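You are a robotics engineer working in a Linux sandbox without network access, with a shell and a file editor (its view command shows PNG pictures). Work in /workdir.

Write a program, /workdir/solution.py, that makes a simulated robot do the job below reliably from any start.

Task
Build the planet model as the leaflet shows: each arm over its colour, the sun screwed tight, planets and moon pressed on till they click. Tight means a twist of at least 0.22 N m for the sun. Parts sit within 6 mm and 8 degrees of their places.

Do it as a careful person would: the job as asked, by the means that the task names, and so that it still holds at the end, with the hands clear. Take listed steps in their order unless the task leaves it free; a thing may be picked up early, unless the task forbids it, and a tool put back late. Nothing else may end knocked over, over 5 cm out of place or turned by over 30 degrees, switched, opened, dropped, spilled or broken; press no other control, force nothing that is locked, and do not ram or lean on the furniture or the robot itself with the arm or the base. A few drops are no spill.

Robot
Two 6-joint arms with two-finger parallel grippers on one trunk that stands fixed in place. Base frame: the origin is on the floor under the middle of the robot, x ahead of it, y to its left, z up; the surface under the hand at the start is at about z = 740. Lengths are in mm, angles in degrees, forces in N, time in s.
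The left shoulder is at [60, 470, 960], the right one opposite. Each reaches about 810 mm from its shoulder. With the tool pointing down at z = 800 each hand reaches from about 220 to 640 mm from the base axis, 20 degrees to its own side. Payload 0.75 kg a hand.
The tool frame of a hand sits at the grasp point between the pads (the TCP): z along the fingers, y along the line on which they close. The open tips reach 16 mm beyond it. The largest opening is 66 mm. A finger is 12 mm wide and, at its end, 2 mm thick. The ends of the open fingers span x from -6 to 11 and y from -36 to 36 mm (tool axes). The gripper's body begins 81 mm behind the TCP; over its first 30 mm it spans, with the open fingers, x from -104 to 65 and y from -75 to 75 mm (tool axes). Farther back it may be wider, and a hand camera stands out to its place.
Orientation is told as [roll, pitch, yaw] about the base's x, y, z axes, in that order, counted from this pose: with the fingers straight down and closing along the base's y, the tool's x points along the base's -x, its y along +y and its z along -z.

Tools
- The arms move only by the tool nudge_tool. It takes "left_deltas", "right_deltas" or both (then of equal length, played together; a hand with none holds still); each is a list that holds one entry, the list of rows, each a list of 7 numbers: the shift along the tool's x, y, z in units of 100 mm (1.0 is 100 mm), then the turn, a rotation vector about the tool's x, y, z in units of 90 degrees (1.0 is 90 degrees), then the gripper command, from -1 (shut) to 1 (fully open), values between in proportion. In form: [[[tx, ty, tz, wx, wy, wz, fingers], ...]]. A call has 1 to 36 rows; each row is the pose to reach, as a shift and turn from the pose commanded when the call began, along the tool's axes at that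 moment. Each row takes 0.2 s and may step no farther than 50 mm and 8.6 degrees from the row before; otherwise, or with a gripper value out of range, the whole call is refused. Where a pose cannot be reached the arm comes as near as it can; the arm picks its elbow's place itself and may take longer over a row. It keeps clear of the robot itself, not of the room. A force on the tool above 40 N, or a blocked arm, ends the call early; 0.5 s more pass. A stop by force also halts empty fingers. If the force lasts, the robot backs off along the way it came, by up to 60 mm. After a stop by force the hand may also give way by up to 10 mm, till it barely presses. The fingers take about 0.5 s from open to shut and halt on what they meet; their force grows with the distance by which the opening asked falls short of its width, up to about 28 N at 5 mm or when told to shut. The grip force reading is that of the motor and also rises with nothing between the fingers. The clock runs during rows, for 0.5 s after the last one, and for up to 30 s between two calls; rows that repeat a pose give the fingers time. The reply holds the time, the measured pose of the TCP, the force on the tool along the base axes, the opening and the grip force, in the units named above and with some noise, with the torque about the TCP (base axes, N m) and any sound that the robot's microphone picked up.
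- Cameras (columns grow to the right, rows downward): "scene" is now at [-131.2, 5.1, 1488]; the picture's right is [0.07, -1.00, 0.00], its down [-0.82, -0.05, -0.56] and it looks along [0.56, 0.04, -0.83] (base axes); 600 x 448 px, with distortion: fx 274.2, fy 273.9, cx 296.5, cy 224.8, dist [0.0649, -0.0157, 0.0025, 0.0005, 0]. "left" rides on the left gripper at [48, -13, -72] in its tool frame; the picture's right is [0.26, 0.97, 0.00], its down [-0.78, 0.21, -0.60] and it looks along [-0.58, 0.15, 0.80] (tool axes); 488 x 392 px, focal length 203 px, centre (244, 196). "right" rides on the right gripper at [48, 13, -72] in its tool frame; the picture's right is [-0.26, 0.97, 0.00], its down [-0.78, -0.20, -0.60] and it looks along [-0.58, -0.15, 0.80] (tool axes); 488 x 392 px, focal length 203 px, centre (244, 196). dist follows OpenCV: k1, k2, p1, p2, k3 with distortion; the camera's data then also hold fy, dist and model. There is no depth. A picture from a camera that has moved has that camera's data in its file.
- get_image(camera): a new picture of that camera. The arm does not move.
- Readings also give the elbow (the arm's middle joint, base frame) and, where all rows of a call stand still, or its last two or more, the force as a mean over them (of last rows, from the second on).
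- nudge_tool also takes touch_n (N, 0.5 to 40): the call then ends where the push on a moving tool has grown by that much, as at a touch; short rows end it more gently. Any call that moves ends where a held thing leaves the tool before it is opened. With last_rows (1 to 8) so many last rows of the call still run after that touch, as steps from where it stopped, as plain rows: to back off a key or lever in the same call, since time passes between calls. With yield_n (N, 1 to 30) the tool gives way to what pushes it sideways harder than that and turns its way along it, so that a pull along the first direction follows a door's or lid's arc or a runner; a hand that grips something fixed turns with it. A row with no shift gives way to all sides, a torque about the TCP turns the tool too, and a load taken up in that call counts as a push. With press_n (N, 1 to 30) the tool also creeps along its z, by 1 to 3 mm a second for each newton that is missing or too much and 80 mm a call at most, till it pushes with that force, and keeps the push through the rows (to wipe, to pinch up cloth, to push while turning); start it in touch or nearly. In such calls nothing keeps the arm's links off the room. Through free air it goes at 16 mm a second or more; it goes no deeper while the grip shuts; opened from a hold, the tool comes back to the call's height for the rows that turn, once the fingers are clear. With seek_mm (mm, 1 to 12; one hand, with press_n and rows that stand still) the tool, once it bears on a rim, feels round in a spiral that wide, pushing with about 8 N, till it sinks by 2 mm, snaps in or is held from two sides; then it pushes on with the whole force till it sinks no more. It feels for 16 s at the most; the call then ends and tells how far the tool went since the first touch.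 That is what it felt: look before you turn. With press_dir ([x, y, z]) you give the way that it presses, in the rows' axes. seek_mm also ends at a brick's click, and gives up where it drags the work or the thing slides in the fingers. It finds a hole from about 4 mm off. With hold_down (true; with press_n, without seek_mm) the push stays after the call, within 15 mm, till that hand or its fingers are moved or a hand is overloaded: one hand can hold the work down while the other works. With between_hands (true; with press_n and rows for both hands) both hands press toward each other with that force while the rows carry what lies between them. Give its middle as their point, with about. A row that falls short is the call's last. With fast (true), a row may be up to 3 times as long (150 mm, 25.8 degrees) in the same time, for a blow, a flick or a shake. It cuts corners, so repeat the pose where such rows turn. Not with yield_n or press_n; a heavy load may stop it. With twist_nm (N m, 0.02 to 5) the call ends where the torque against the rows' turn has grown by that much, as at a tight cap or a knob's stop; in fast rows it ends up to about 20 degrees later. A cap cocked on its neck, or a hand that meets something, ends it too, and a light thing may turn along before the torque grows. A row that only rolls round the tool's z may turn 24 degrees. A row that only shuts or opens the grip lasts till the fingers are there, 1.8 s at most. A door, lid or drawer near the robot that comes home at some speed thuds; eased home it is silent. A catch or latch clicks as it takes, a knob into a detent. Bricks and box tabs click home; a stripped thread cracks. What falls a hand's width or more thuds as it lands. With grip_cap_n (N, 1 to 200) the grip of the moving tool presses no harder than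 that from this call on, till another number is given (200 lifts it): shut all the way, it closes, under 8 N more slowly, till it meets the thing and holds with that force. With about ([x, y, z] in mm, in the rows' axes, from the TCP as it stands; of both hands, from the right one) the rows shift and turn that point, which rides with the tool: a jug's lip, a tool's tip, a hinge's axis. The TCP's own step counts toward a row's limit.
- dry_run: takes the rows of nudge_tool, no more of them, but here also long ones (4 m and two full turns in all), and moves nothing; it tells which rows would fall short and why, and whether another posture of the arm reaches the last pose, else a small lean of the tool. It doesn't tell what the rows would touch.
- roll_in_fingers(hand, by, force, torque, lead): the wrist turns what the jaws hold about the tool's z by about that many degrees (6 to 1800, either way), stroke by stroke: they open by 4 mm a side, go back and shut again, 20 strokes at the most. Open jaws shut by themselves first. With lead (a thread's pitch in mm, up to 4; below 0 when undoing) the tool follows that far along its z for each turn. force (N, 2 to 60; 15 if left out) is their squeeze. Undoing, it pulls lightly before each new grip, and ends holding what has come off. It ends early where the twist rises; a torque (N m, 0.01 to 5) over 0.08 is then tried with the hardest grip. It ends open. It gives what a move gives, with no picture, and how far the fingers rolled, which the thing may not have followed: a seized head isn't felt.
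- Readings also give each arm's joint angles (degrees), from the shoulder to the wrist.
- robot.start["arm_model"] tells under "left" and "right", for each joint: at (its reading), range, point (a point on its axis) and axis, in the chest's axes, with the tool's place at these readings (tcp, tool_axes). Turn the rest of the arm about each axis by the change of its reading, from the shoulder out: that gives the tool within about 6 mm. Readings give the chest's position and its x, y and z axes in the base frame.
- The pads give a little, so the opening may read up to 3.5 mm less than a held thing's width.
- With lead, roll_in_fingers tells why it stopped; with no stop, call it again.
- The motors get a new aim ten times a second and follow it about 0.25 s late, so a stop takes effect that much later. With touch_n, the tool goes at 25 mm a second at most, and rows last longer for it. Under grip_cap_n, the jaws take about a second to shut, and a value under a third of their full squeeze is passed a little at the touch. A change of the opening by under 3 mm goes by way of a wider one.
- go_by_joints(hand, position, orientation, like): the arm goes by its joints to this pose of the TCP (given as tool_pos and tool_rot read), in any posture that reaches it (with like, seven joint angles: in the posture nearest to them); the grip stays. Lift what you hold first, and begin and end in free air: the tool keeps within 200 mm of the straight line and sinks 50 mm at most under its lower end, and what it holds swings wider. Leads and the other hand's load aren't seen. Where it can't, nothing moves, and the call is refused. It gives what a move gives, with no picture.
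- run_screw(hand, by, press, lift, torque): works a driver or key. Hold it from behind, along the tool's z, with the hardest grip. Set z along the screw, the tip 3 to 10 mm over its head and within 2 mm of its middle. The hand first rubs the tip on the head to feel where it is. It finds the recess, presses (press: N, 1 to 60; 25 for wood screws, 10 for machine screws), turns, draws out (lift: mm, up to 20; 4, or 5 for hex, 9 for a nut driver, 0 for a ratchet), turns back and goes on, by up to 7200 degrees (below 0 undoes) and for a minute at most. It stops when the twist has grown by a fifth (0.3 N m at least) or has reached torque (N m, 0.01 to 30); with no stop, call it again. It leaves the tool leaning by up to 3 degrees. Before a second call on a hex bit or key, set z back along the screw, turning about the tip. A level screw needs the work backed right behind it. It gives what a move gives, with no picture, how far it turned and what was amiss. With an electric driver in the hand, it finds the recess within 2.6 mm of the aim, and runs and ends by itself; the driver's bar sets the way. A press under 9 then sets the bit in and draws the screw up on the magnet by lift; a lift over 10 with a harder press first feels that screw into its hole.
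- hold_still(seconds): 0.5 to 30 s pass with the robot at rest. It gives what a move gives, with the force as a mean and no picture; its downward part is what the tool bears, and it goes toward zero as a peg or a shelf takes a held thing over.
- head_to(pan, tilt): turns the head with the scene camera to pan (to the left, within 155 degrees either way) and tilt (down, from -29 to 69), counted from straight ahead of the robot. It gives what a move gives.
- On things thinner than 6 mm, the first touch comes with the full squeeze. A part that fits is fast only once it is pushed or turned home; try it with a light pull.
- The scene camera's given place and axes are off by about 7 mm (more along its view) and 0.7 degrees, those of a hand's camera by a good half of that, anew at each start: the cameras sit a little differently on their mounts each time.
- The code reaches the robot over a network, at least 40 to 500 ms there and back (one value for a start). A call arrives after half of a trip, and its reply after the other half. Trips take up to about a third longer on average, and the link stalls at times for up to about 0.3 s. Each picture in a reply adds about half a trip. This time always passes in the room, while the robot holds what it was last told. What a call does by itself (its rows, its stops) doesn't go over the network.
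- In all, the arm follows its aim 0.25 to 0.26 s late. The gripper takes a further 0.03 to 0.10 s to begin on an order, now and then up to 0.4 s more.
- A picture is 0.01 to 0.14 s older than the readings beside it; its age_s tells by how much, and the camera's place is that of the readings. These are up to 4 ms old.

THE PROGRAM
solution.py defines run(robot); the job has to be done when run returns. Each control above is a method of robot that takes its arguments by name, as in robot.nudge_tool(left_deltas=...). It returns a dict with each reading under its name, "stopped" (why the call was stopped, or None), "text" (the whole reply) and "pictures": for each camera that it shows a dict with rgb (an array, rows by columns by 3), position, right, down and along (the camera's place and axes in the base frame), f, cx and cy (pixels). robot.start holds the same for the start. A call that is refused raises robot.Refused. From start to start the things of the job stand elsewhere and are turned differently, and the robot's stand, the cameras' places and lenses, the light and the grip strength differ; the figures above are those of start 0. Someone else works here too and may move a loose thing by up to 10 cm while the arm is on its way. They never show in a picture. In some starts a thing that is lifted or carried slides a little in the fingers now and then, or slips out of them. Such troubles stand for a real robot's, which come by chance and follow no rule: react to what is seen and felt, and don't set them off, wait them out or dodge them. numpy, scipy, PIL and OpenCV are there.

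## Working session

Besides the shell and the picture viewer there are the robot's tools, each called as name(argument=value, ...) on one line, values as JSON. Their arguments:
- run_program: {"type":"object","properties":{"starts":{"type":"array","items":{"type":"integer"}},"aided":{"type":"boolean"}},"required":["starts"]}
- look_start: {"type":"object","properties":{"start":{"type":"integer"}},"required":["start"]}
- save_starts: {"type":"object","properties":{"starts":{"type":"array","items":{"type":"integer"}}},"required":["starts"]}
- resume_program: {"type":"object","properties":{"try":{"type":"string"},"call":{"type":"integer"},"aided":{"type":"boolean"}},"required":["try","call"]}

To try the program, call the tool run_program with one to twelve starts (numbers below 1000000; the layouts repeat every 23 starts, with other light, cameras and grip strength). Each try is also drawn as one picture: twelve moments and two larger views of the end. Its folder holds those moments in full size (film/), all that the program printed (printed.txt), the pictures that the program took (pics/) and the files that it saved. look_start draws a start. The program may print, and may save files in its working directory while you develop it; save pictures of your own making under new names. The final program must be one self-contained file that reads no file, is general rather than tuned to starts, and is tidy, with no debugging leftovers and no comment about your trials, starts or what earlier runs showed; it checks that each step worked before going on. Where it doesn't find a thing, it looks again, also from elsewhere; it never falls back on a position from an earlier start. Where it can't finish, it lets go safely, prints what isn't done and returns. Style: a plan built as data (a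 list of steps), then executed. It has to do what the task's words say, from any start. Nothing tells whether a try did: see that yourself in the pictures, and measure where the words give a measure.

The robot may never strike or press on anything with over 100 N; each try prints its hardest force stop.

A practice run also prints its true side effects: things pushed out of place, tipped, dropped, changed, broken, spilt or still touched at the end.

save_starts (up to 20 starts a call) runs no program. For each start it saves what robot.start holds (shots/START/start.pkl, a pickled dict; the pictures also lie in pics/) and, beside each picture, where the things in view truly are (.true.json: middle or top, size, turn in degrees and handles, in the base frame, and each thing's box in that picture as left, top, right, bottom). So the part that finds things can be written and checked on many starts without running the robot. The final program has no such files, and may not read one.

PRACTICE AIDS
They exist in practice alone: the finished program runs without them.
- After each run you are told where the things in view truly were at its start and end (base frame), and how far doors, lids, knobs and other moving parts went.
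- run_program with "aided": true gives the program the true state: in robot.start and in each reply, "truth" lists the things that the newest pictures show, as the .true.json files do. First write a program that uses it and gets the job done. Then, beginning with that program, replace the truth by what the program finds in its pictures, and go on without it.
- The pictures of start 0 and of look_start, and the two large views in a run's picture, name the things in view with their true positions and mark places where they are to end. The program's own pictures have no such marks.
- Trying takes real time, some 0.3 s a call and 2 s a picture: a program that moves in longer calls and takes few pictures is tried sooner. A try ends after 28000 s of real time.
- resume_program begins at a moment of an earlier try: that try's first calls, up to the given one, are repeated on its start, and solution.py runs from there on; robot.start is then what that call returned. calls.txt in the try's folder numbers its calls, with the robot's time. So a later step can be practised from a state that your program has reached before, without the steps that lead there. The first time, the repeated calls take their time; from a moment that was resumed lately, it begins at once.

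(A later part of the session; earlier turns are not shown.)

```bash
cd /workdir && cat src/80_build.py src/90_plan.py
```

```text
# ------------------------------------------------------- handling the parts

STROKE, FREE_RUN = rad(120), rad(1400)      # half a stroke of the wrist; what the sun surely turns freely
THREAD, TIGHT = 5.5, .33                    # the sun's way down its thread; the torque to end with


class Builder(Workshop):
    """The steps of the job."""

    def plan(self, part, targets, for_fitting):
        room = self.room(part)
        plans = []
        for tight in (False, True):
            plan = plan_transfer(self.arms, room, part, targets, for_fitting, tight)
            plans.append((plan[0] + 4 * tight, *plan[1:]))
            if plan[0] < 9:
                break
        return cheapest(plans)

    def reach_down(self, arm, goal, tolerance, fix=np.zeros(3)):
        """Dips to a free pose again and again, each time aiming off by what was amiss; returns by how much."""
        for gain in (1, .7, .5, .4, .4, .4, .4):
            miss = arm.dip(goal + fix) + fix
            log('   dip', miss @ leaning(bearing(np.cross(goal.R[:, 1], EZ)), 0))
            if np.all(abs(miss @ leaning(bearing(np.cross(goal.R[:, 1], EZ)), 0)) < tolerance):
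                return fix - .5 * miss
            fix = fix - gain * miss
        return fix

    def pick(self, part, targets, for_fitting):
        """Looks at a part from close by and takes it; returns the arm and the target for the part.

        Returns nothing if there is no hold that serves one of the targets.
        """
        for _ in range(5):
            self.find_missed()
            if not part.pose:
                self.search(part)
            cost, *plan = self.plan(part, targets, for_fitting)
            if cost > (14 if for_fitting else 99):
                return None
            (arm, hold, target), before = plan, part.pose
            log('plan', part.name, arm.side, round(cost, 1), deg(arm.inverse(before @ hold.tool)).round(), deg(arm.inverse(target @ hold.tool)).round(), 'lean', round(deg(np.arccos(-hold.tool.R[2, 2]))))
            views = self.side_view(arm, part, before @ hold.tool)
            pose, merit = examine(part, before, views, self.ground, 1)
            if merit > .3 and norm(pose.p - before.p) < 9 and not self.missed - {part}:
                arm.opening = hold.opening
                self.travel(arm, arm.inverse(before @ hold.tool + EZ * 60), hold=0)
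                arm.follow([arm.inverse(before @ hold.tool + EZ * 25)], hold=2, step=15)
                pose, merit = examine(part, pose, views + [self.review(arm.view())], self.ground, 1.5)
            log('  seen', pose.p - before.p, deg([pose.yaw, pose.tilt]), round(merit, 2), truth_gap(self, part, pose))
            if merit < (.28 if norm(pose.p - before.p) < 3 else GOOD_FIT):
                self.missed.add(part)
                continue
            part.pose = pose
            self.missed.discard(part)
            if self.missed or norm(pose.p - before.p) > 8 or norm(turn_vector(pose.R @ before.R.T)) > .25:
                continue
            self.reach_down(arm, pose @ hold.tool, (2, .6, 1.5) if part.kind == 'planet' else (1.5, 1.5, 1.5))
            arm.load, arm.held = part, arm.tool.inverse() @ pose
            arm.grip(0)
            log('  grip', arm.width, arm.held.p)
            if -4.5 < arm.width - hold.width < 2:
                arm.held.p[1] = 0
                arm.glide(arm.tool + EZ * 14, 4)
                arm.glide(arm.tool + EZ * 36, hold=2)
                self.check_hold(arm)
                return arm, target
            self.let_go(arm)
        raise Trouble(f'the {part.name} could not be picked up')

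    def check_hold(self, arm):
        """Sees where the part sits in the fingers; returns the picture."""
        view, part = arm.view(), arm.load
        if arm.width < 2 * part.radius - 6:
            raise Trouble(f'the {part.name} slipped out of the fingers')
        seen, merit = fit_held(part, arm.held, view.riding(view.tool))
        log('  held', seen.p - arm.held.p, deg(turn_vector(seen.R @ arm.held.R.T)), round(merit, 2), truth_held(self, arm, seen))
        keep(view, part, seen, arm.held)
        if merit > .3:
            arm.held = seen
        return view

    def let_go(self, arm, rise=50):
        arm.relax()
        arm.load = None
        arm.grip(arm.width + 9)
        arm.glide(arm.tool + EZ * 12, 4)
        arm.glide(arm.tool + EZ * (rise - 12), hold=2)

    # ---- making room

    def free_spots(self, part, arm, keep_out, count=5):
        """Some (cost, pose) on the bare table where a part can be put down and picked up again."""
        room = self.room(part)
        tilts = [0] if part.pose.tilt < .3 else [0, part.pose.tilt]
        yaws = rad(np.arange(0, 360, 30)) if part.kind == 'arm' else rad([-25, 0, 25])
        spots = []
        for p in table_grid(270, 520, -520, 521, 25).reshape(-1, 3):
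            reach = norm((p - arm.base.p)[:2])
            for tilt, yaw in product(tilts if 360 < reach < 570 else [], yaws):
                if not tilt and yaw and part.kind != 'arm':
                    continue
                pose = Pose(p + EZ * (part.radius if tilt else part.foot),
                            rot_z(yaw + bearing(p - arm.base.p)) @ rot_y(-tilt))
                balls = part.placed_balls(pose)
                about = (balls[::2, None, :3] + rim(part.radius + 16, 0, 8)).reshape(-1, 3)
                if room.floor(about).max() == TABLE and about[:, 0].min() > 240 and not keep_out(balls + [0, 0, 0, 12]):
                    gap = room.ball_gaps(balls)[1]
                    if gap > 22:
                        spots.append((60 / gap + abs(reach - 480) / 60 + norm(p - part.pose.p) / 250 + 6 * bool(tilt), pose))
        spots.sort(key=lambda spot: spot[0])
        kinds = {}
        for cost, pose in spots:
            key = (round(deg(wrap(pose.yaw - bearing(pose.p - arm.base.p))) / 5), pose.tilt > 0)
            kinds.setdefault(key, []).append((cost, pose))
        return [spot for same in kinds.values() for spot in same[:1 if part.kind == 'arm' else count:2]]

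    def set_aside(self, part, keep_out):
        """Puts a part down on a free spot within easy reach."""
        spots = {arm: self.free_spots(part, arm, keep_out) for arm in self.arms}
        picked = self.pick(part, spots.get, False)
        if not picked:
            raise Trouble(f'the {part.name} is out of reach')
        self.put_down(*picked)

    def put_down(self, arm, target):
        self.travel(arm, arm.inverse(target @ arm.held.inverse() + EZ * 50))
        self.check_hold(arm)
        goal = target @ arm.held.inverse()
        arm.glide(goal + EZ * 22)
        self.reach_down(arm, goal + EZ * 8, (6, 6, 9))
        arm.sink(arm.tool.p[2] - goal.p[2] + 1.5, 1)
        log('  down', arm.tool.p - goal.p, arm.force)
        arm.load.pose = arm.tool @ arm.held
        self.let_go(arm)

    def in_the_way(self, balls, start, end):
        """Whether balls lie in the dial's way from start to end, or where the model will stand."""
        path = np.linspace(start[:2], end[:2], 20)
        model = [(*end[:2], 120)] + [(*end[:2] + r * rot_z(self.dial.yaw + k * np.pi / 3)[:2, 0], 35)
                                     for k, name in enumerate(ARROWS)
                                     for r in np.linspace(60, self.parts[name + ' arm'].pins[-1][0], 4)]
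        discs = np.vstack([np.c_[path, np.full(20, 112)], model])
        return (cdist(balls[:, :2], discs[:, :2]) - balls[:, 3:] - discs[:, 2]).min() < 0

    def keep_out(self, balls):
        return self.in_the_way(balls, self.dial.p, self.site)

    def choose_site(self):
        """The place in reach of both hands from above to which the dial slides with least ado."""
        floor, options = self.ground.under(self.clutter), []
        nearest = DECK[0][:, 0].max() + 22 - min(
            np.cos(self.dial.yaw + k * np.pi / 3) * self.parts[name + ' arm'].pins[-1][0]
            for k, name in enumerate(ARROWS))
        for site in table_grid(325, 380, -60, 61, 10, self.dial.p[2]).reshape(-1, 3):
            left, right = (norm((site - arm.base.p)[:2]) for arm in self.arms)
            swept = np.linspace(self.dial.p, site, 20)[2:, None] + rim(108, 0, 40)
            blocking = sum(self.in_the_way(part.placed_balls(), self.dial.p, site)
                           for part in self.parts.values() if part.pose)
            options.append((blocking + 20 * (floor(swept) > TABLE).mean() + max(nearest - site[0], 0) / 2
                            + max(left - 560, 0) / 20
                            + max(right - 550, 0) / 10 + norm(site - self.dial.p) / 500, site))
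        self.site = cheapest(options)[1]
        log('site', self.site, cheapest(options)[0])

    def clear_the_way(self):
        self.choose_site()
        for _ in range(10):
            self.find_missed()
            blocking = [p for p in self.parts.values() if p.pose and self.keep_out(p.placed_balls())]
            if not blocking:
                return
            self.set_aside(min(blocking, key=lambda part: part.pose.p[0]), self.keep_out)
        raise Trouble("parts still lie in the dial's way")

    def check_dial(self, view):
        """Brings the dial's pose up to date from a view of it; tells whether that was clear."""
        dial, count = fit_dial(view, self.dial, True)
        if count < 30:
            dial, _ = spot_dial(view, self.dial.p, 130, self.dial.yaw + rad(np.arange(-40, 41, 5)))
            dial, count = fit_dial(view, dial, True)
        log('  dial', count, dial.p - self.dial.p, deg(wrap(dial.yaw - self.dial.yaw)).round(2))
        if count >= 30:
            change = dial @ self.dial.inverse()
            for part in self.parts.values():
                if part.fitted:
                    part.pose = change @ part.pose
            self.dial = dial
        return count >= 30

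    def slide_dial(self):
        """Draws the dial by its post to the site."""
        for _ in range(5):
            way = self.site - self.dial.p
            if norm(way) < 12:
                break
            room, options = self.room(self.dial), []
            for arm, flat, lean, height in product(self.arms, rad(np.arange(30, 360, 60)), rad(np.arange(0, 66, 7.5)), (35, 55)):
                hold = hold_at(EZ * height, flat, lean, 12, 10, 26, 0).tool
                costs = [effort(arm, room, self.dial @ hold + way * s, 36, (0, 40, 80)) for s in np.linspace(0, 1, 11)]
                count = int(np.cumprod(np.array(costs) < 12).sum())
                if count > 1:
                    options.append((np.mean(costs[:count]) + lean - 3 * count, arm, hold, (count - 1) / 10))
            if not options:
                raise Trouble('the dial is out of reach')
            _, arm, hold, share = cheapest(options)
            log('slide', arm.side, share, deg(arm.inverse(self.dial @ hold)).round(), deg(arm.inverse(self.dial @ hold + way * share)).round())
            before = self.dial.p
            self.check_dial(self.look(arm, arm.inverse(self.dial @ hold + EZ * 85)))
            if norm(self.dial.p - before) > 10:
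                continue
            arm.opening = 36
            arm.glide(self.dial @ hold + EZ * 15)
            self.reach_down(arm, self.dial @ hold, (3, 1.5, 5))
            arm.grip(0)
            start = arm.tool
            if 6 < arm.width < 13:
                arm.glide(start + way * share, 9, force=9 * unit(way))
            self.dial = self.dial + (arm.tool.p - start.p) * [1, 1, 0]
            log('  slid', arm.width, arm.tool.p - start.p - way * share, arm.force)
            arm.relax()
            arm.grip(36)
            arm.glide(arm.tool + EZ * 85, hold=2)
            self.check_dial(arm.view())
        self.dial_places.append(self.dial)
        for arm in sorted(self.arms, key=lambda arm: arm is not self.working):
            self.sight_dial(arm, 7, (135, 180))
        self.recalibrate()

    # ---- fitting

    def fetch(self, part, target):
        """Picks a part up so that it can be fitted at target, if need be by way of a free spot."""
        for _ in range(4):
            picked = self.pick(part, lambda arm: [(0, target)], True)
            if picked:
                return picked
            self.set_aside(part, self.keep_out)
        raise Trouble(f'no hold serves to fit the {part.name}')

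    def hover(self, arm, place, height):
        """Brings the held part over a place on the dial; returns a picture from there."""
        self.travel(arm, arm.inverse(self.dial @ place @ arm.held.inverse() + EZ * height))
        view = self.check_hold(arm)
        self.check_dial(view)
        return view

    def feel_in(self, arm, place, entry, probe, sink, push):
        """Pecks until the held part slips on; place is its pose when it is home.

        A part that misses stops entry above its place.  A peck goes probe deeper than that,
        and the part is on when it sinks by more than sink.
        """
        grid = table_grid(-5, 5.1, -5, 5.1, .25, 0)
        belief = np.exp(-(norm(grid, axis=2) / 1.2) ** 2 / 2)
        heights = [probe + 12, probe + 7, probe + 4, *np.arange(probe + 2, 0, -1.2), 0]
        fix = self.reach_down(arm, place @ arm.held.inverse() + EZ * (entry + 10), (9, 9, 9))
        for _ in range(14):
            aim = grid.reshape(-1, 3)[cv2.GaussianBlur(belief, (0, 0), 3.5).argmax()]
            top = place @ arm.held.inverse() + aim + EZ * entry
            fix = self.reach_down(arm, top + EZ * 4, (1, 1, 2), fix)
            arm.dip(top + fix - EZ * probe, heights, push)
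            log('   peck', aim[:2], arm.tool.p - top.p, arm.force, 'snap' in arm.heard, truth_held(self, arm, arm.held))
            if top.p[2] - arm.tool.p[2] > sink or 'snap' in arm.heard:
                arm.load.pose = arm.tool @ arm.held
                return
            belief *= 1 - .8 * np.exp(-(norm(grid - aim, axis=2) / .9) ** 4)
            arm.glide(top + EZ * 14, 6, hold=2)
            self.check_hold(arm)
        raise Trouble(f'the {arm.load.name} does not go on')

    def thread_on(self, name, level, colour=None):
        """Slides an arm or the collar down the post, to its level in the stack."""
        part, turned = self.parts[name], ARROWS.index(colour) * np.pi / 3 if colour else 0
        arm, target = self.fetch(part, self.dial @ Pose(EZ * (FLANGE_TOP + HUB_HEIGHT * level), rot_z(turned)))
        place = self.dial.inverse() @ target
        entry = POST_TOP - place.p[2]
        self.hover(arm, place, entry + 40)
        self.feel_in(arm, self.dial @ place, entry, min(entry, 9), 3.5, 3)
        seat = self.dial @ place @ arm.held.inverse()
        seat = seat + (arm.tool.p - seat.p) * [1, 1, 0]
        arm.glide(seat - EZ, 5, force=-EZ * 4, hold=1)
        log('  seat', arm.tool.p - seat.p, arm.force, arm.width)
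        part.pose, part.fitted = self.dial @ place, True
        self.let_go(arm, entry + 45)
        self.inspect(arm, part)

    def inspect(self, arm, part):
        view = arm.view()
        pose, merit = refit(part, part.pose, [view], [.5, .5, 4, .3, .3, 2] if part.kind != 'ring' else [1, 1, 3, 6, 6, 0])
        log('  after', pose.p - part.pose.p, deg(turn_vector(pose.R @ part.pose.R.T)), round(merit, 2), truth_gap(self, part))

    def stroke(self, arm, start, end, idle):
        """Turns the gripped sun from one roll to another, in steps that grow shorter as it binds.

        Returns how far it went and the torque beyond the idle one.
        """
        angle, torque = start, 0
        while angle < end - rad(2) and torque < TIGHT:
            angle = min(angle + rad(5 if torque > .1 else 18), end)
            arm.roll_to(angle)
            torque = arm.twist - idle
            log('     twist', round(deg(angle)), torque)
        return angle - start, torque

    def screw_on(self, name):
        """Sets the sun on the post's thread and turns it, stroke by stroke, until it is tight."""
        part = self.parts[name]
        arm, _ = self.fetch(part, self.dial + EZ * (SUN_SEAT + part.foot))
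        upright = leaning(bearing(self.dial.p - arm.base.p), 0) @ rot_z(-STROKE)
        place = self.dial.inverse() @ Pose(self.dial.p + EZ * (SUN_SEAT + part.foot),
                                           rot_z((Pose(R=upright) @ arm.held).yaw))
        self.hover(arm, place, 45)
        self.feel_in(arm, self.dial @ place, STUD_TOP - SUN_SEAT, 6, 2.2, 3)
        part.pose, part.fitted = self.dial @ place, True
        turned, idles, fix = 0, [], np.zeros(3)
        for _ in range(16):
            arm.send([arm.bearing_down(8)])
            start = arm.q[5]
            if turned < FREE_RUN:
                arm.roll_to(STROKE)
                idles.append(arm.twist)
                angle, torque = STROKE - start, arm.twist - np.median(idles)
            else:
                angle, torque = self.stroke(arm, start, STROKE, np.median(idles))
            turned += angle
            log('  stroke', round(deg(turned)), arm.twist, arm.tool.p - part.pose.p, arm.width, truth_gap(self, part))
            if torque >= TIGHT:
                self.let_go(arm, 70)
                self.inspect(arm, part)
                return
            arm.relax()
            arm.grip(62)
            goal = Pose(part.pose.p + EZ * (TIP - 9 + max(THREAD - turned / (2 * np.pi), 0)), upright)
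            arm.follow([arm.inverse(goal + EZ * 15)])
            fix = self.reach_down(arm, goal, (1.5, 1.5, 3), fix)
            arm.grip(0)
        raise Trouble('the sun does not get tight')

    def press_on(self, name, colour, pin=0):
        """Sets a planet on its pin and presses it till it snaps."""
        part, carrier = self.parts[name], self.parts[colour + ' arm']
        x, height = carrier.pins[pin]
        arm, target = self.fetch(part, carrier.pose @ Pose([x, 0, height - STUD + part.foot]))
        place = self.dial.inverse() @ target
        views = [self.hover(arm, place, 60), self.hover(arm, place, 32)]
        top, clear = find_pin(views, carrier.pose([x, 0, height - .4]), 3 + x / 30)
        log('  pin', (top - carrier.pose([x, 0, height - .4])) @ carrier.pose.R, clear, truth_pin(self, carrier, x, top))
        place = self.dial @ place
        if clear > .3:
            place = Pose(top + EZ * (part.foot - STUD), place.R)
        arm.heard = ''
        self.feel_in(arm, place, STUD, 5.5, 3, 1)
        for push in (3, 6, 0, 5, 8, 0, 6, 10, 0, 12):
            if 'snap' in arm.heard:
                break
            if push:
                arm.send([arm.bearing_down(push)], hold=1)
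            else:
                arm.relax()
                arm.grip(arm.width + 8)
                arm.grip(0)
            log('   push', push, (arm.tool @ arm.held).p - place.p, arm.force, arm.width, truth_held(self, arm, arm.held))
        if 'snap' not in arm.heard:
            raise Trouble(f'the {name} does not snap on')
        part.pose, part.fitted = place, True
        self.let_go(arm)
        self.inspect(arm, part)

    def lay_on(self, name, planet):
        """Lowers the ring over its planet, onto the ledge."""
        part, planet = self.parts[name], self.parts[planet]
        arm, target = self.fetch(part, Pose(planet.pose.p))
        place = self.dial.inverse() @ target
        views = [self.hover(arm, place, 70), self.hover(arm, place, 40)]
        pose, merit = refit(planet, planet.pose, views, [3, 3, .5, 0, 0, 0])
        log('  planet', pose.p - planet.pose.p, merit, truth_gap(self, planet, pose))
        if merit > .3:
            planet.pose = pose
        place = Pose(planet.pose.p, (self.dial @ place).R)
        seat = place @ arm.held.inverse()
        self.reach_down(arm, seat + EZ * 18, (1.2, 1.2, 2))
        arm.sink(arm.tool.p[2] - seat.p[2] - 1)
        log('  ring', arm.tool.p - seat.p, arm.force, truth_held(self, arm, arm.held))
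        part.pose, part.fitted = place, True
        self.let_go(arm, 70)
        self.inspect(arm, part)

    # ---- when something goes wrong

    def recover(self):
        """Puts down what the working hand still holds and takes the hand clear."""
        arm = self.working
        if arm is None:
            return
        part = arm.load
        if part and not part.fitted and arm.width > 2 * part.radius - 6:
            arm.glide(arm.tool + EZ * 100, 8, hold=2)
            self.check_hold(arm)
            part.pose = arm.tool @ arm.held
            room = self.room(part)
            cost, *spot = cheapest((price + effort(arm, room, pose @ spin @ arm.held.inverse(), arm.width + 10), pose @ spin)
                                   for price, pose in self.free_spots(part, arm, self.keep_out)
                                   for spin in (SPINS[:1] if part.kind == 'arm' else SPINS))
            self.put_down(arm, *spot)
            return
        if part and not part.fitted:
            part.pose = Pose([*arm.tool.p[:2], TABLE + part.foot])
            self.missed.add(part)
        self.let_go(arm)


# ------------------------------------------------------------------ the plan

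PLAN = [
    ('find the dial and the parts', Builder.survey, ()),
    ("clear the dial's way", Builder.clear_the_way, ()),
    ('slide the dial within reach', Builder.slide_dial, ()),
    *((f'put on the {colour} arm', Builder.thread_on, (colour + ' arm', level, colour))
      for level, colour in enumerate(('yellow', 'orange', 'red', 'blue', 'green', 'grey'))),
    ('put on the brass collar', Builder.thread_on, ('brass collar', 6)),
    ('screw the sun tight', Builder.screw_on, ('sun',)),
    ('press on the green planet', Builder.press_on, ('green planet', 'green')),
    ('press on the grey planet', Builder.press_on, ('grey planet', 'grey')),
    ('press on the moon', Builder.press_on, ('white moon', 'blue', 1)),
    ('press on the blue planet', Builder.press_on, ('blue planet', 'blue')),
    ('press on the yellow planet', Builder.press_on, ('yellow planet', 'yellow')),
    ('press on the orange planet', Builder.press_on, ('orange planet', 'orange')),
    ('press on the red planet', Builder.press_on, ('red planet', 'red')),
    ('lay the ring on the yellow planet', Builder.lay_on, ('planet ring', 'yellow planet')),
    ('take the hands clear', Builder.park, ()),
]
ATTEMPTS = 4


def carry_out(builder, words, action, arguments):
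    """Tries a step until it has worked; tells whether it has."""
    for _ in range(ATTEMPTS):
        try:
            action(builder, *arguments)
            return True
        except (Trouble, builder.robot.Refused) as trouble:
            print(f'While trying to {words}: {trouble}.')
            log('TROUBLE', trouble, 'call', builder.robot.n)
        for _ in range(ATTEMPTS):
            try:
                builder.recover()
                break
            except (Trouble, builder.robot.Refused) as trouble:
                print(f'While recovering: {trouble}.')
                log('TROUBLE', trouble, 'call', builder.robot.n)
    return False


def run(robot, builder=None, first=0):
    builder = builder or Builder(robot)
    for k, step in list(enumerate(PLAN))[first:]:
        if not carry_out(builder, *step):
            print('Not done: ' + '; '.join(words for words, _, _ in PLAN[k:-1]) + '.')
            carry_out(builder, *PLAN[-1])
            return
        checkpoint(builder, f'step {k}')
    print('The planet model is built.')
```

```bash
cd /workdir && cat dev/log.py dev/tr.py dev/rec.py dev/t_r.py rp.py sub.py; ls dev; ls runs | tail -20; ls
```

```text
import pickle, time
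np.set_printoptions(precision=1, suppress=True, linewidth=250)
TRUTH = {}; T0 = [time.time()]; LOGF = [None]
def log(*a): print(f'{time.time() - T0[0]:4.0f}', *[np.round(x, 2) if isinstance(x, float) else x for x in a], file=LOGF[0], flush=True)
def heard(arm):
    import re
    t = ' '.join(l for l in arm.heard.split('\n') if re.search('sound|click|thud|crack|heard|left the|microphone', l)); arm.heard = ''; return t[:200]
def keep(*a): pass
def truth_gap(shop, part, pose=None):
    pose = pose or part.pose; t = TRUTH.get(part.name); d = TRUTH.get('star dial')
    if not t or not d: return ''
    tp = true_pose(part, t); td = Pose([*d['centre'][:2], 760.5], rot_z(rad(d['yaw'])))
    e = (pose.p - shop.dial.p) - (tp.p - td.p)
    return f'[err {e} tilt {t["tilt"]}]'
def truth_now(shop, arm, part):
    if not TRUTH: return ''
    TRUTH.pop(part.name, 0); arm.robot.get_image(camera=arm.side); t = TRUTH.get(part.name); d = TRUTH.get('star dial')
    if not t or not d: return f'[dial {d and d["centre"]} {d and d["yaw"]}]'
    td = Pose([*d['centre'][:2], 760.5], rot_z(rad(d['yaw']))); r = td.inverse() @ true_pose(part, t)
    return f'[true {r.p} yaw {deg(r.yaw):.0f} tilt {t["tilt"]} dial {d["centre"]} {d["yaw"]} {d["tilt"]}]'
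def truth_held(shop, arm, held):
    t = TRUTH.get(arm.load.name)
    return truth_gap(shop, arm.load, arm.tool @ held) + f' mine {deg((arm.tool @ held).tilt):.0f}' if t else ''
def truth_pin(shop, carrier, x, top):
    t = TRUTH.get(carrier.name); d = TRUTH.get('star dial')
    return f'[yaw {deg(wrap(rad(t["yaw"]) - bearing(top - shop.dial.p))):.1f}]' if t and d else ''
def flat(o, seen):
    if isinstance(o, (Pose, Part, Floor, View, Linkage)):
        if id(o) not in seen:
            seen[id(o)] = 0
            d = {k: flat(v, seen) for k, v in vars(o).items() if k not in ('robot', 'reply', 'free', 'grid')}
            return ('OBJ', type(o).__name__, id(o), d)
        return ('REF', id(o))
    if isinstance(o, set): return ('SET', [flat(x, seen) for x in o])
    if isinstance(o, (list, tuple)): return type(o)(flat(x, seen) for x in o)
    if isinstance(o, dict): return {k: flat(v, seen) for k, v in o.items()}
    return o
def unflat(o, seen):
    if isinstance(o, tuple) and len(o) and isinstance(o[0], str) and o[0] == 'SET': return {unflat(x, seen) for x in o[1]}
    if isinstance(o, tuple) and len(o) and isinstance(o[0], str) and o[0] == 'REF': return seen[o[1]]
    if isinstance(o, tuple) and len(o) and isinstance(o[0], str) and o[0] == 'OBJ':
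        c = globals()[o[1]]; x = seen[o[2]] = Floor() if c is Floor else c.__new__(c)
        vars(x).update({k: unflat(v, seen) for k, v in o[3].items()}); return x
    if isinstance(o, (list, tuple)): return type(o)(unflat(x, seen) for x in o)
    if isinstance(o, dict): return {k: unflat(v, seen) for k, v in o.items()}
    return o
def checkpoint(b, name):
    if LOGF[0]:
        log('CHECKPOINT', name, 'call', b.robot.n)
        pickle.dump(flat({k: [] if k in ('views', 'sightings') else v for k, v in vars(b).items() if k != 'robot'}, {}), open(f'ck_{b.robot.n}.pkl', 'wb'))
def restore(robot, path):
    b = Builder.__new__(Builder); vars(b).update(unflat(pickle.load(open(path, 'rb')), {})); b.robot = robot
    for arm in b.arms: arm.robot = robot; arm.reply = robot.start if robot else None
    for k, v in dict(missed=set()).items(): vars(b).setdefault(k, v)
    for arm in b.arms: vars(arm).setdefault('load', None)
    fresh = make_parts()
    for n, p in b.parts.items(): vars(p).update({k: v for k, v in vars(fresh[n]).items() if k not in ('pose', 'fitted')})
    return b

def true_pose(part, t):
    c = np.array(t['centre'], float); yaw = rad(t['yaw']); lo, hi = t['foot_top_z']
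    if part.kind == 'arm':
        d = rot_z(yaw)[:, 0]; return Pose([*(c - (t['size'][0] / 2 - 11) * d)[:2], lo], rot_z(yaw))
    if part.kind in ('collar', 'ring'): return Pose([*c[:2], lo], rot_z(yaw))
    return Pose(c + EZ * (part.foot - t['size'][2] / 2) * np.cos(rad(t['tilt'])), rot_z(yaw))


def _pack(r):
    r = dict(r)
    if r.get('pictures'):
        r['pictures'] = {k: dict(v, rgb=cv2.imencode('.png', np.asarray(v['rgb']))[1].tobytes()) for k, v in r['pictures'].items()}
    return r
class Recorder:
    def __init__(s, robot):
        s.robot = robot; s.start = robot.start; s.Refused = robot.Refused; s.f = open('rec.pkl', 'wb'); s.n = 0; s.last = robot.start
        pickle.dump(('start', {}, _pack(robot.start)), s.f); s.t = {}
    def __getattr__(s, name):
        def call(**kw):
            t = time.time()
            try: r = getattr(s.robot, name)(**kw)
            except s.Refused as e:
                pickle.dump((name, kw, str(e)), s.f); raise
            TRUTH.update({t['name']: t for t in r.get('truth') or []}); s.n += 1; s.last = r; s.t[name] = s.t.get(name, 0) + time.time() - t
            pickle.dump((name, kw, _pack(r)), s.f); s.f.flush()
            return r
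        return call
_run = run
def run(robot):
    r = Recorder(robot); t = T0[0] = time.time(); LOGF[0] = open('log.txt', 'w')
    try: _run(r)
    except Exception as e:
        import traceback; traceback.print_exc(file=LOGF[0]); print('EXC', repr(e))
    finally: log('real', round(time.time() - t), {k: round(v) for k, v in r.t.items()}, 'calls', r.n)

_plan = run
def run(robot):
    b = restore(robot, '/workdir/runs/023_start25/ck_70.pkl')
    for a in b.arms: a.lost = True
    robot.head_to(pan=0, tilt=55)
    _plan(robot, b, 11)
# replays a run through the current code, collecting what keep() is given
from ds import *
import io,contextlib
def replay_run(run,stop=None,quiet=True):
    kept=[];m.keep=lambda *a:kept.append(a)
    R=Replay(run,stop)
    class W:
        start=R.start;Refused=R.Refused
        def __getattr__(s,n):
            def call(**kw):
                r=getattr(R,n)(**kw);m.TRUTH.update({t['name']:t for t in r.get('truth') or []});return r
            return call
    with contextlib.redirect_stdout(io.StringIO()) if quiet else contextlib.nullcontext():
        try: m.run(W())
        except (End,Trouble) as e: print('ended',repr(e),R.n)
    return kept
def drawn(v,part,poses,scale=1):
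    im=v.raw[...,::-1].copy();im=cv2.resize(im,None,fx=scale,fy=scale,interpolation=cv2.INTER_CUBIC)
    for pose,c in zip(poses,((255,255,0),(255,0,255))):
        o=outline(v,part,pose)
        for u in v.project(pose(o[0])) if len(o[0]) else []: cv2.circle(im,tuple((((u+.5)*scale-.5)*8).astype(int).tolist()),7,c,-1,cv2.LINE_AA,3)
    return im
def from_ck(run,ck):
    "builder restored at a checkpoint, and the later calls' views"
    b=restore(None,glob.glob(f'/workdir/runs/{run}*/ck_{ck}.pkl')[0]);L=load(run);V={};arms={a.side:a for a in b.arms};T={}
    for i,(n,kw,r) in enumerate(L):
        if isinstance(r,str): continue
        T={**T,**things(r)}
        if n!='get_image':
            for a in b.arms: a.reply=r
        elif kw['camera']!='scene' and i>ck:
            a=arms[kw['camera']];pic=r['pictures'][a.side];V[i]=View(pic,a,a.nominal.inverse(read_camera(pic)@a.given_mount.inverse()));V[i].T=T
    return b,V,L
def sub(f,a,b):
    f='/workdir/'+f;s=open(f).read();assert s.count(a)==1,(f,a,s.count(a));open(f,'w').write(s.replace(a,b))
base0.py
base1.py
base2.py
base3.py
fake.py
kin.py
lint.py
log.py
rec.py
replay.py
t_a.py
t_body.py
t_pl.py
t_pl2.py
t_r.py
t_stud.py
t_sun.py
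t_sun2.py
t_survey.py
t_survey2.py
t_w.py
tr.py
017_start7
018_start0
018_start24
018_start25
018_start30
019_start25
020_start25
021_start25
022_start25
023_start25
024_start25
025_start25
026_start25
027_start25
028_start25
029_start49
029_start51
029_start56
029_start64
030_start25
an1.py
an10.py
an11.py
an12.py
an2.py
an3.py
an4.py
an5.py
an6.py
an7.py
an8.py
an9.py
build.sh
cal3.pkl
crop.py
dev
ds.py
fitgmm.py
lay.py
ls_truth.py
mont.py
pics
plot_layouts.py
rp.py
runs
shots
solution.py
src
start0
sub.py
t1.py
t10.py
t11.py
t12.py
t13.py
t14.py
t15.py
t16.py
t17.py
t18.py
t19.py
t2.py
t20.py
t21.py
t22.py
t23.py
t24.py
t25.py
t26.py
t27.py
t28.py
t29.py
t3.py
t30.py
t31.py
t32.py
t33.py
t4.py
t5.py
t6.py
t7.py
t8.py
t9.py
tl.py
v
```

```bash
cd /workdir && cat ds.py t28.py tl.py; grep -v "   dip\|twist" runs/029_start49/log.txt | cut -c1-220 | sed -n 18,175p
```

```text
# cached calibrated datasets
import sys,time,pickle,os;sys.path[:0]=['/tmp','dev'];import m;from m import *;from replay import *
np.set_printoptions(precision=2,suppress=True,linewidth=200)
RUNS=['012_start3','012_start10','012_start18','014_start24','014_start29','014_start34','014_start42']
def data(run):
    L=load(run)
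    class Rb: start=L[0][2]
    arms={s:Arm(Rb,s) for s in('left','right')};T={};V=[]
    for n,kw,r in L[1:]:
        if isinstance(r,str): continue
        for k,t in things(r).items(): T.setdefault(k,t)
        if n=='nudge_tool':
            for a in arms.values(): a.reply=r
        for c,pic in r['pictures'].items():
            if c=='scene': scene=View(pic)
            else: a=arms[c];V.append(View(pic,a,a.nominal.inverse(read_camera(pic)@a.given_mount.inverse())))
    t=T['star dial'];dial=Pose([*t['centre'][:2],760.5],rot_z(rad(t['yaw'])));f=f'/workdir/v/cal_{run}.pkl'
    if not os.path.exists(f):
        S=[]
        for v in V[:34]:
            d,sc=spot_dial(v,dial.p,70,dial.yaw+rad([-12,-8,-4,0,4,8,12]));d,k=fit_dial(v,d,False)
            if k>100:S.append((v,v.pose.inverse()@d,0))
        (d,),g=calibrate(list(arms.values()),S,[dial])
        pickle.dump(([(a.offset,a.mount.p,a.mount.R,a.base.p,a.base.R) for a in arms.values()],d.p,d.R),open(f,'wb'))
    A,p,R=pickle.load(open(f,'rb'));d=Pose(p,R)
    for a,(o,mp,mR,bp,bR) in zip(arms.values(),A): a.offset=o;a.mount=Pose(mp,mR);a.base=Pose(bp,bR)
    for v in V:v.locate()
    return scene,V,d,T,arms,d.p-dial.p
def crop(v,centre,size_mm,out=240,draw=()):
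    "view re-aimed at a point, with world z up"
    z=unit(centre-v.pose.p);x=unit(np.cross(z,EZ));y=np.cross(z,x)
    g=(np.mgrid[:out,:out][::-1].transpose(1,2,0)/out-.5)*size_mm
    im=v.colours(v.project(centre+g[...,:1]*x+g[...,1:]*y),cv2.INTER_CUBIC).clip(0,255).astype('u1')[...,::-1].copy()
    D=norm(centre-v.pose.p)
    for pts in draw:
        r=pts-v.pose.p;uv=(np.c_[r@x,r@y]/(r@z)[:,None]*D/size_mm+.5)*out
        cv2.polylines(im,[(cv2.convexHull(uv.astype('f4'))*16).astype('i4')],True,(255,255,0),1,cv2.LINE_AA,4)
    return im
def sheet(ims,cols,f):
    ims=list(ims)
    while len(ims)%cols: ims.append(ims[0]*0)
    cv2.imwrite(f,np.vstack([np.hstack(ims[i:i+cols]) for i in range(0,len(ims),cols)]))

def shown(v,part,pose,size=None,out=200,label=''):
    c=pose(np.array([0,0,6.]) if part.kind in('arm','collar') else np.zeros(3));size=size or part.radius*2+25
    im=crop(v,c,size,out);z=unit(c-v.pose.p);x=unit(np.cross(z,EZ));y=np.cross(z,x);D=norm(c-v.pose.p)
    o=outline(v,part,pose)
    if len(o[0]):
        r=pose(o[0])-v.pose.p;uv=(np.c_[r@x,r@y]/(r@z)[:,None]*D/size+.5)*out
        for u in uv: cv2.circle(im,tuple((u*8).astype(int).tolist()),6,(255,255,0),-1,cv2.LINE_AA,3)
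    cv2.putText(im,label,(2,12),0,.4,(255,255,255),1,cv2.LINE_AA);return im
from rp import *
import sys
run,a,b_=sys.argv[1],int(sys.argv[2]),int(sys.argv[3]);names=sys.argv[4].split(',')
L=load(run)
for i in range(a,b_):
    n,kw,r=L[i]
    if isinstance(r,str): print(i,n,r);continue
    T=things(r);s='right' if 'right_deltas' in kw else 'left' if 'left_deltas' in kw else None
    print(i,n[:5],*( [np.array(r[s+'_tool_pos']),np.array(r[s+'_ft_force']),r[s+'_gripper_width']] if s else []),*[f"|{np.array(T[k]['centre'])} y{T[k]['yaw']:.0f} t{T[k]['tilt']}" for k in names if k in T],*[l[:30] for l in r.get('text','').split('\n') if 'heard' in l])
# timeline of true moves in a run
import sys;sys.path[:0]=['/tmp','dev'];from replay import *
L=load(sys.argv[1]);last={};names=sys.argv[2:]
for i,(n,kw,r) in enumerate(L):
    if isinstance(r,str): continue
    for k,t in things(r).items():
        if names and not any(x in k for x in names): continue
        c=np.array(t['centre'])
        if k in last and (np.linalg.norm(c-last[k][1])>3 or abs(t.get('tilt',0)-last[k][2])>6): print(last[k][0],'->',i,r.get("clock"),k,last[k][1],c,'yaw',t['yaw'],'tilt',t.get('tilt',0))
        last[k]=(i,c,t.get('tilt',0))
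    if 'thud' in r['text'] or 'click' in r['text'] or 'crack' in r['text']: print(i,[l for l in r['text'].split('\n') if 'thud' in l or 'click' in l or 'crack' in l])
 191 CHECKPOINT step 0 call 75
 191 site [335.    0.  760.5] 0.23
 191 CHECKPOINT step 1 call 75
 192 slide left 1.0 [-48.  55.  48.  -4.  71.  34.] [-59.  44.  70.  -3.  60.  24.]
 213   dial 134 [-0.2 -0.6  0. ] 0.02
 224   slid 9.7 [-5.6 -2.9  0.3] [ 9.5 -5.4 -0.8]
 230   dial 137 [-0.1  0.4  0. ] -0.42
 336 calibrated 32 [0.2 0.2 0.2 0.2 0.1 0. ] [329.4  -2.9 760.6] 68.5
 336 CHECKPOINT step 2 call 122
 336 plan yellow arm left 3.8 [-13.  31. 107.  -7.  48. 142.] [-62.  47.  70.   6.  58. -44.] lean 8
 354   seen [ 0.3  0.6 -0.7] [-0.2  0. ] 0.92 [err [-1.1  0.2  0.5] tilt 0]
 360   grip 20.8 [ 3.2  0.3 20.2]
 365   held [-0.2  0.4 -0.6] [-0.1  0.4  0.3] 0.86 [err [-0.5 -2.4  1.2] tilt 1] mine 1
 373   held [0.4 0.2 0.1] [ 0.  -0.1 -0. ] 0.82 [err [ 0.2 -0.1  3.6] tilt 1] mine 1
 373   dial 112 [ 0.1 -0.   0. ] -0.0
 385    peck [0. 0.] [ -0.7   0.3 -11.9] [-0.1 -0.3  4.6] False [err [ 1.7 -0.3 10.1] tilt 4] mine 1
 391   seat [ 0.1 -0.2  3. ] [ 0.6 -2.1 14.7] 20.8
 400   after [0.2 0.2 2.9] [-0.  -0.   0.1] 0.64 [err [ 2.3 -0.9  6.5] tilt 3]
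 400 CHECKPOINT step 3 call 147
 400 plan orange arm left 3.4 [-21.  14. 144.   1.  22.   4.] [-60.  50.  61.   0.  69. -39.] lean 0
 407   seen [-0.3 -0.8 -0.4] [-55.2   0. ] 0.94 [err [-1.7 -1.   0.3] tilt 0]
 413   grip 20.9 [ 1.6  0.4 18.9]
 418   held [ 0.7  0.4 -0.2] [ 0.1 -0.   0. ] 0.56 [err [-1.4 -0.9  0.6] tilt 1] mine 1
 425   held [0.5 0.  0. ] [-0.   0.9 -0. ] 0.6 [err [-2.3  0.   4.9] tilt 2] mine 1
 425   dial 116 [-0.2  0.1  0. ] 0.0
 439    peck [0. 0.] [ -0.4   0.5 -13.9] [-1.1  2.3  1.1] False [err [-1.   1.1  4.1] tilt 1] mine 1
 444   seat [ 0.2 -0.3  0.6] [-2.3  2.9 12.6] 20.9
 453   after [ 0.1 -0.1  1.7] [-0.  -0.   0.2] 0.55 [err [-1.5  0.7  5.5] tilt 3]
 453 CHECKPOINT step 4 call 169
 453 plan red arm left 3.3 [-20.  30. 108.   0.  41. -51.] [-61.  49.  61.   0.  70.  81.] lean 0
 460   seen [-1.2 -0.3  0.4] [0.6 0. ] 0.9 [err [-0.2  0.6 -1.2] tilt 0]
 466   grip 20.9 [ 1.6  0.6 19. ]
 473   held [ 1.2  0.3 -1.5] [ 0.3  9.4 -0.1] 0.67 [err [-1.6 -1.   0.5] tilt 0] mine 10
 484   held [0.7 0.2 0.3] [ 0.1 -0.  -0.1] 0.66 [err [ 0.6 -1.3  0.8] tilt 1] mine 0
 484   dial 102 [-0. -0.  0.] 0.03
 497    peck [0. 0.] [  0.4  -0.3 -11.4] [ 2.8 -3.9  1.4] False [err [ 0.6 -1.3  0.6] tilt 1] mine 1
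 502   seat [ 0.3 -0.2  0.2] [-0.4 -2.  10. ] 20.9
 511   after [ 0.  -0.   0.9] [0.  0.  0.2] 0.63 [err [1.1 0.1 3.5] tilt 3]
 511 CHECKPOINT step 5 call 192
 511 plan blue arm left 2.4 [-27.  64.  40.   0.  76. -64.] [-61.  48.  60.   0.  72.  81.] lean 0
 521   seen [-0.6 -0.2 -0.5] [-173.4    0. ] 0.9 [err [-0.4 -0.3  0.4] tilt 0]
 526   grip 20.8 [ 1.4  0.3 19.8]
 532   held [ 0.7  0.3 -0.2] [-0.2  1.5  1.3] 0.8 [err [-1.1  0.4  1.1] tilt 0] mine 2
 542   held [-0.   0.   0.2] [ 0.3 -2.7 -1.2] 0.68 [err [-2.2 -2.3 10.1] tilt 5] mine 2
 542   dial 81 [0.  0.2 0. ] -0.06
 555    peck [0. 0.] [  0.3  -0.1 -11.5] [-0.5  2.4  1.5] False [err [-0.  -1.7  4.5] tilt 2] mine 1
 559   seat [ 0.5 -0.4  0.6] [-0.1 -1.   8.9] 20.9
 566   after [ 0.  -0.1  1.5] [-0.   0.   0.4] 0.6 [err [-1.5 -0.6  4.5] tilt 3]
 566 CHECKPOINT step 6 call 215
 566 plan green arm left 2.6 [  2.  21. 129.   1.  30.  70.] [-61.  48.  59.   0.  74.  21.] lean 0
 574   seen [-0.3  0.1 -1. ] [83.  0.] 0.89 [err [-1.7 -0.  -0.1] tilt 0]
 579   grip 20.8 [ 2.8  0.8 18.4]
 585   held [-0.6  0.4 -0.5] [-0.   0.2  0.4] 0.8 [err [-1.2 -1.4  2.5] tilt 2] mine 1
 593   held [ 0.   0.1 -0. ] [-0.  -0.3  0. ] 0.75 [err [ 0.5 -0.7  0.8] tilt 0] mine 1
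 593   dial 78 [-0.  -0.1  0. ] 0.02
 606    peck [0. 0.] [  0.4   0.  -13.2] [0.2 0.4 1.2] False [err [ 0.5 -0.5  0.8] tilt 0] mine 1
 609   seat [-0.  -0.3  0.2] [-1.3  3.   8. ] 20.8
 617   after [ 0.1 -0.1 -0.9] [-0.   0.   0.1] 0.66 [err [-0.6 -0.7  2.5] tilt 3]
 617 CHECKPOINT step 7 call 237
 617 plan grey arm left 3.2 [-21.  65.  42.  18.  57. -50.] [-52.  46.  63. -23.  73.  97.] lean 23
 627   seen [-0.2  0.4 -0.6] [51.2  0. ] 0.73 [err [-0.3  0.5 -1.2] tilt 0]
 636   grip 21.3 [ 5.8  1.2 21.7]
 641   held [-0.7  0.5 -0.8] [ 0.3  0.4 -0.2] 0.78 [err [-1.7  0.   1. ] tilt 2] mine 2
 653   held [0.1 0.2 0. ] [ 0.2 -0.8  0.2] 0.81 [err [-0.3 -1.6 -0.2] tilt 0] mine 1
 653   dial 51 [-0.2  0.   0. ] 0.24
 666    peck [0. 0.] [  0.1  -1.2 -10.3] [ 1.  -3.6  2.1] False [err [ 0.3 -1.2  0.7] tilt 1] mine 1
 669   seat [ 0.1 -0.3 -0.5] [ 2.2 -1.2 12.2] 21.3
 678   after [ 0.1 -0.1  0.8] [0.  0.  0.2] 0.64 [err [-1.1  1.   1.5] tilt 2]
 678 CHECKPOINT step 8 call 261
 678 plan brass collar left 3.3 [-23.  63.  49.  -5.  39.  10.] [-56.  29.  93. -23.  32.  42.] lean 30
 686   seen [ 0.5 -0.4 -0.2] [0. 0.] 0.91 [err [ 0.3 -0.4 -1.2] tilt 0]
 693   grip 20.7 [ 6.6  0.2 20.6]
 699   held [-0.4  0.2 -0.4] [ 0.2  0.9 -0.1] 0.73 [err [-0.3 -0.6 -0.2] tilt 1] mine 2
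 708   held [-0.1  0.2  0.2] [ 0.1  0.4 -0.1] 0.75 [err [ 0.8 -1.3  0.9] tilt 1] mine 1
 708   dial 56 [0.2 0.  0. ] -0.15
 722    peck [0. 0.] [ 0.3 -0.4 -9.6] [ 2.3 -3.6  3.7] False [err [ 0.5 -1.4  0.4] tilt 2] mine 1
 723   seat [ 0.2 -0.  -0.5] [ 2.2 -3.5  5.4] 20.7
 730   after [ 0.3  0.  -0.9] [-0.  0.  0.] 0.67 [err [ 0.  -1.   0.5] tilt 1]
 730 CHECKPOINT step 9 call 283
 730 plan sun right 0.5 [ 12.  31. 102.   0.  48.  42.] [60. 42. 56.  1. 82.  6.] lean 0
 741   seen [ 0.2 -0.2  0.9] [0. 0.] 0.84 [err [0.9 0.4 0.3] tilt 0]
 748   grip 50.1 [-0.2  0.   7.1]
 752   held [-0.9  0.7  1.2] [-0.  -0.1  0. ] 0.66 [err [ 0.3  3.2 43.4] tilt 0] mine 1
 762   held [ 0.5  0.4 -0.9] [ 0.  0. -0.] 0.76 [err [ 0.1 -2.3 -0.8] tilt 0] mine 0
 762   dial 64 [0.7 0.3 0. ] -0.03
 776    peck [0. 0.] [ 0.6  0.6 -0.2] [-0.1  0.2 14.8] False [err [-0.3 -3.4 -0.2] tilt 1] mine 1
 780   held [ 0.4  0.3 -1. ] [-0. -0.  0.] 0.77 [err [-0.2 -3.2  0.3] tilt 2] mine 0
 795    peck [0. 0.] [ 1.4 -0.1  0.7] [ 0.2  1.1 19. ] False [err [ 0.4 -3.   0.6] tilt 2] mine 1
 800   held [ 0.2  0.1 -0.3] [-0.  0.  0.] 0.77 [err [ 0.3 -3.   0.4] tilt 3] mine 0
 812    peck [ 0.5 -0.5] [ 2.2 -0.4  0.9] [ 0.  -2.1 18.9] False [err [ 0.8 -3.9  0.9] tilt 4] mine 1
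 817   held [ 0.1  0.1 -0.1] [-0. -0.  0.] 0.79 [err [ 0.2 -3.4 -0.1] tilt 5] mine 0
 837    peck [-0.5  0.8] [1.  0.5 1.2] [ 0.1  0.8 17.8] False [err [ 0.6 -3.7  0.2] tilt 4] mine 1
 842   held [ 0.  0. -0.] [-0. -0.  0.] 0.77 [err [ 0.4 -3.8  0.2] tilt 5] mine 0
 859    peck [-1.  -0.8] [1.9 0.9 1.4] [ 1.3  1.5 18.5] False [err [-0.1 -3.9  0.4] tilt 5] mine 1
 864   held [ 0. -0. -0.] [-0. -0. -0.] 0.77 [err [ 0.8 -3.5  0.3] tilt 5] mine 0
 877    peck [1.  0.8] [1.  0.5 1. ] [3.4 7.2 6.2] False [err [ 1.  -3.7 -0. ] tilt 5] mine 1
 882   held [-0. -0.  0.] [-0. -0.  0.] 0.77 [err [ 0.5 -3.1  0.5] tilt 5] mine 0
 895    peck [ 0.8 -1.2] [2.3 0.2 1.1] [-3.1 -4.8 11.9] False [err [ 0.1 -3.   1.2] tilt 5] mine 1
 899   held [ 0. -0. -0.] [-0. -0.  0.] 0.77 [err [ 0.7 -3.4  0.9] tilt 5] mine 0
 912    peck [-1.2  0.8] [ 1.6 -0.   1.2] [ 0.2  1.6 18.5] False [err [ 0.4 -3.2  0.3] tilt 5] mine 1
 917   held [ 0.  0. -0.] [-0. -0.  0.] 0.76 [err [ 0.8 -3.6  0.6] tilt 5] mine 0
 929    peck [0.2 1.5] [2.  0.2 1.1] [ 0.  -2.2 12.6] False [err [ 0.3 -3.2  0.2] tilt 5] mine 1
 934   held [-0.  0. -0.] [-0. -0.  0.] 0.79 [err [ 1.3 -3.6  0.8] tilt 6] mine 0
 947    peck [ 1.8 -0.2] [ 2.7 -0.6  0.9] [ 2.1  1.  18.7] False [err [ 0.5 -3.7  1. ] tilt 8] mine 1
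 951   held [ 0.   0.  -0.1] [-0. -0.  0.] 0.74 [err [ 0.7 -3.9  0.2] tilt 8] mine 0
 984    peck [-0.8 -1.5] [2.7 0.4 1.3] [ 0.5  0.8 16.8] False [err [ 1.  -4.   0.3] tilt 8] mine 1
 988   held [ 0.  0. -0.] [-0. -0.  0.] 0.77 [err [ 1.1 -3.6  0.7] tilt 8] mine 0
 997    peck [-1.8 -0.2] [2.  0.4 1.7] [-0.7 -2.6 13.1] False [err [ 1.3 -3.8  0.7] tilt 8] mine 1
1003   held [-0.  0.  0.] [-0. -0.  0.] 0.71 [err [ 1.5 -3.8  1. ] tilt 8] mine 0
1015    peck [-0.8  1.8] [2.3 0.2 1.5] [ 2.3  3.4 18.1] False [err [ 0.6 -3.   0.6] tilt 8] mine 1
1020   held [-0.  -0.   0.1] [ 0. -0.  0.] 0.76 [err [ 1.6 -3.6  0.9] tilt 8] mine 0
1030    peck [1.5 1.2] [1.1 1.1 1.6] [2.1 3.2 2.6] False [err [ 0.6 -3.5  0.6] tilt 8] mine 1
1034   held [-0.  -0.1 -0. ] [-0. -0.  0.] 0.76 [err [ 0.7 -4.   0.4] tilt 8] mine 0
1034 TROUBLE the sun does not go on call 364
1041   held [-0.2 -0.   0.4] [ 0. -0.  0.] 0.79 [err [ 1.3 -3.4  0.3] tilt 9] mine 1
1052   held [-0.4 -0.1  0.3] [-0. -0.  0.] 0.74 [err [-0.6  0.4  0.9] tilt 8] mine 1
1061   down [1.7 2.  2.6] [ 0.4 -0.5 13.3]
1069 plan sun right 0.5 [ -7.  29. 105.   1.  47.  -1.] [60. 42. 56.  1. 82.  6.] lean 0
1075   seen [ 2.6  2.  -0.2] [23.4  1.2] 0.52 [err [ 0.5 -0.2  0.8] tilt 0]
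1084   grip 50.3 [-1.4  0.1  5.9]
1090   held [-0.1  0.9  0.8] [-0.  0.  0.] 0.77 [err [ 1.  -0.9  0.4] tilt 2] mine 3
1103   held [ 0.3  0.3 -0.4] [ 0. -0.  0.] 0.7 [err [-0.2 -2.8 -0.5] tilt 1] mine 0
1103   dial 65 [-0.3 -0.1  0. ] 0.04
1118    peck [0. 0.] [0.4 0.4 0.4] [1.5 1.8 1.4] False [err [-0.6 -3.5 -0.6] tilt 2] mine 1
1123   held [ 0.3  0.3 -0.7] [-0. -0.  0.] 0.75 [err [-0.  -3.7  0.6] tilt 2] mine 0
1135    peck [0. 0.] [ 2.3 -0.8  0.7] [ 1.2  2.1 17. ] False [err [ 0.3 -2.8 -0.4] tilt 3] mine 1
1140   held [ 0.1  0.1 -0.3] [-0. -0.  0.] 0.77 [err [ 0.8 -2.8  0.9] tilt 2] mine 0
1153    peck [ 0.5 -0.5] [0.5 0.4 1.2] [-0.7 -1.7 15.3] False [err [ 0.  -2.   0.2] tilt 3] mine 1
1157   held [ 0.1  0.1 -0.1] [-0. -0.  0.] 0.75 [err [ 0.4 -2.3  0.4] tilt 3] mine 0
1171    peck [-0.5  0.8] [2.  0.3 1.2] [-1.8 -2.  17. ] False [err [ 0.5 -2.9  0.2] tilt 4] mine 1
1176   held [ 0.1  0.  -0.1] [ 0.  0. -0.] 0.73 [err [ 0.8 -2.7  0.6] tilt 4] mine 0
1185    peck [-1.  -0.8] [1.3 0.6 1.3] [ 1.1  1.7 18.3] False [err [ 0.3 -3.2  0.3] tilt 4] mine 1
1189   held [-0.1  0.   0. ] [-0. -0.  0.] 0.73 [err [ 1.1 -2.6  0.5] tilt 4] mine 0
1202    peck [1.  0.8] [0.8 0.4 1.3] [0.4 2.  0.1] False [err [ 0.8 -2.8  0.3] tilt 4] mine 1
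1206   held [-0.  0. -0.] [-0. -0.  0.] 0.75 [err [ 0.5 -2.5  1.1] tilt 4] mine 0
1219    peck [ 0.8 -1.2] [0.8 0.6 1.3] [ 0.5  0.6 16.1] False [err [ 0.5 -2.7  0.3] tilt 4] mine 0
1223   held [ 0.  0. -0.] [-0. -0.  0.] 0.75 [err [ 0.6 -2.4  0.8] tilt 4] mine 0
1236    peck [-1.2  0.8] [ 1.3 -0.4  1.5] [-0.7 -0.5 17.5] False [err [ 1.1 -2.6  0.5] tilt 4] mine 1
1240   held [ 0.1 -0.  -0. ] [ 0.  0. -0.] 0.7 [err [ 0.6 -2.7  0.5] tilt 4] mine 0
1254    peck [0.2 1.5] [0.6 0.1 1.4] [1.2 1.4 2.1] False [err [ 0.9 -2.3  0.4] tilt 4] mine 1
1258   held [-0. -0.  0.] [-0. -0.  0.] 0.73 [err [ 1.1 -3.1  0.4] tilt 4] mine 0
1269    peck [ 1.8 -0.2] [1.5 0.4 1.2] [-0.8 -2.  -0.5] False [err [ 1.2 -2.8  0.2] tilt 4] mine 1
1274   held [ 0.  0. -0.] [-0. -0. -0.] 0.78 [err [ 1.  -2.5  0.2] tilt 4] mine 0
1290    peck [-0.8 -1.5] [2.  0.2 1.4] [ 0.9  1.  19. ] False [err [ 0.3 -2.3  0.4] tilt 4] mine 1
1295   held [-0.  0.  0.] [-0. -0.  0.] 0.75 [err [ 1.2 -2.7  0. ] tilt 4] mine 0
1307    peck [-1.8 -0.2] [1.2 1.  1.6] [-0.2 -0.6 19.6] False [err [ 0.5 -2.2  0.6] tilt 4] mine 1
1312   held [ 0. -0. -0.] [ 0. -0. -0.] 0.73 [err [ 1.5 -2.2  0.6] tilt 5] mine 0
1323    peck [-0.8  1.8] [0.5 1.  1.6] [-0.6 -0.5 -0.3] False [err [ 0.8 -3.1  0.6] tilt 4] mine 1
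1328   held [-0.1  0.   0. ] [-0. -0.  0.] 0.75 [err [ 0.5 -2.2  0.7] tilt 4] mine 0
1340    peck [1.5 1.2] [0.3 0.3 1.6] [-0.9 -1.  -1. ] False [err [ 0.8 -2.4  0.6] tilt 4] mine 1
1345   held [ 0. -0.  0.] [-0. -0.  0.] 0.75 [err [ 1.3 -2.   1. ] tilt 4] mine 0
1345 TROUBLE the sun does not go on call 448
1352   held [-0.1 -0.1  0.2] [ 0. -0.  0.] 0.77 [err [ 0.9 -1.5  0.2] tilt 8] mine 6
1364   held [-0.5 -0.1  0.5] [-0. -0.  0.] 0.71 [err [0.5 0.8 1. ] tilt 3] mine 1
1374   down [1.2 1.1 2. ] [-1.7 -0.7 16.1]
1381 plan sun right 0.5 [ -7.  29. 105.   1.  46.  -1.] [60. 42. 56.  1. 82.  6.] lean 0
1387   seen [0.4 1.2 0.1] [23.4  1.2] 0.5 [err [1.  1.1 0.6] tilt 0]
1394   grip 50.4 [-0.9 -0.3  6.3]
```

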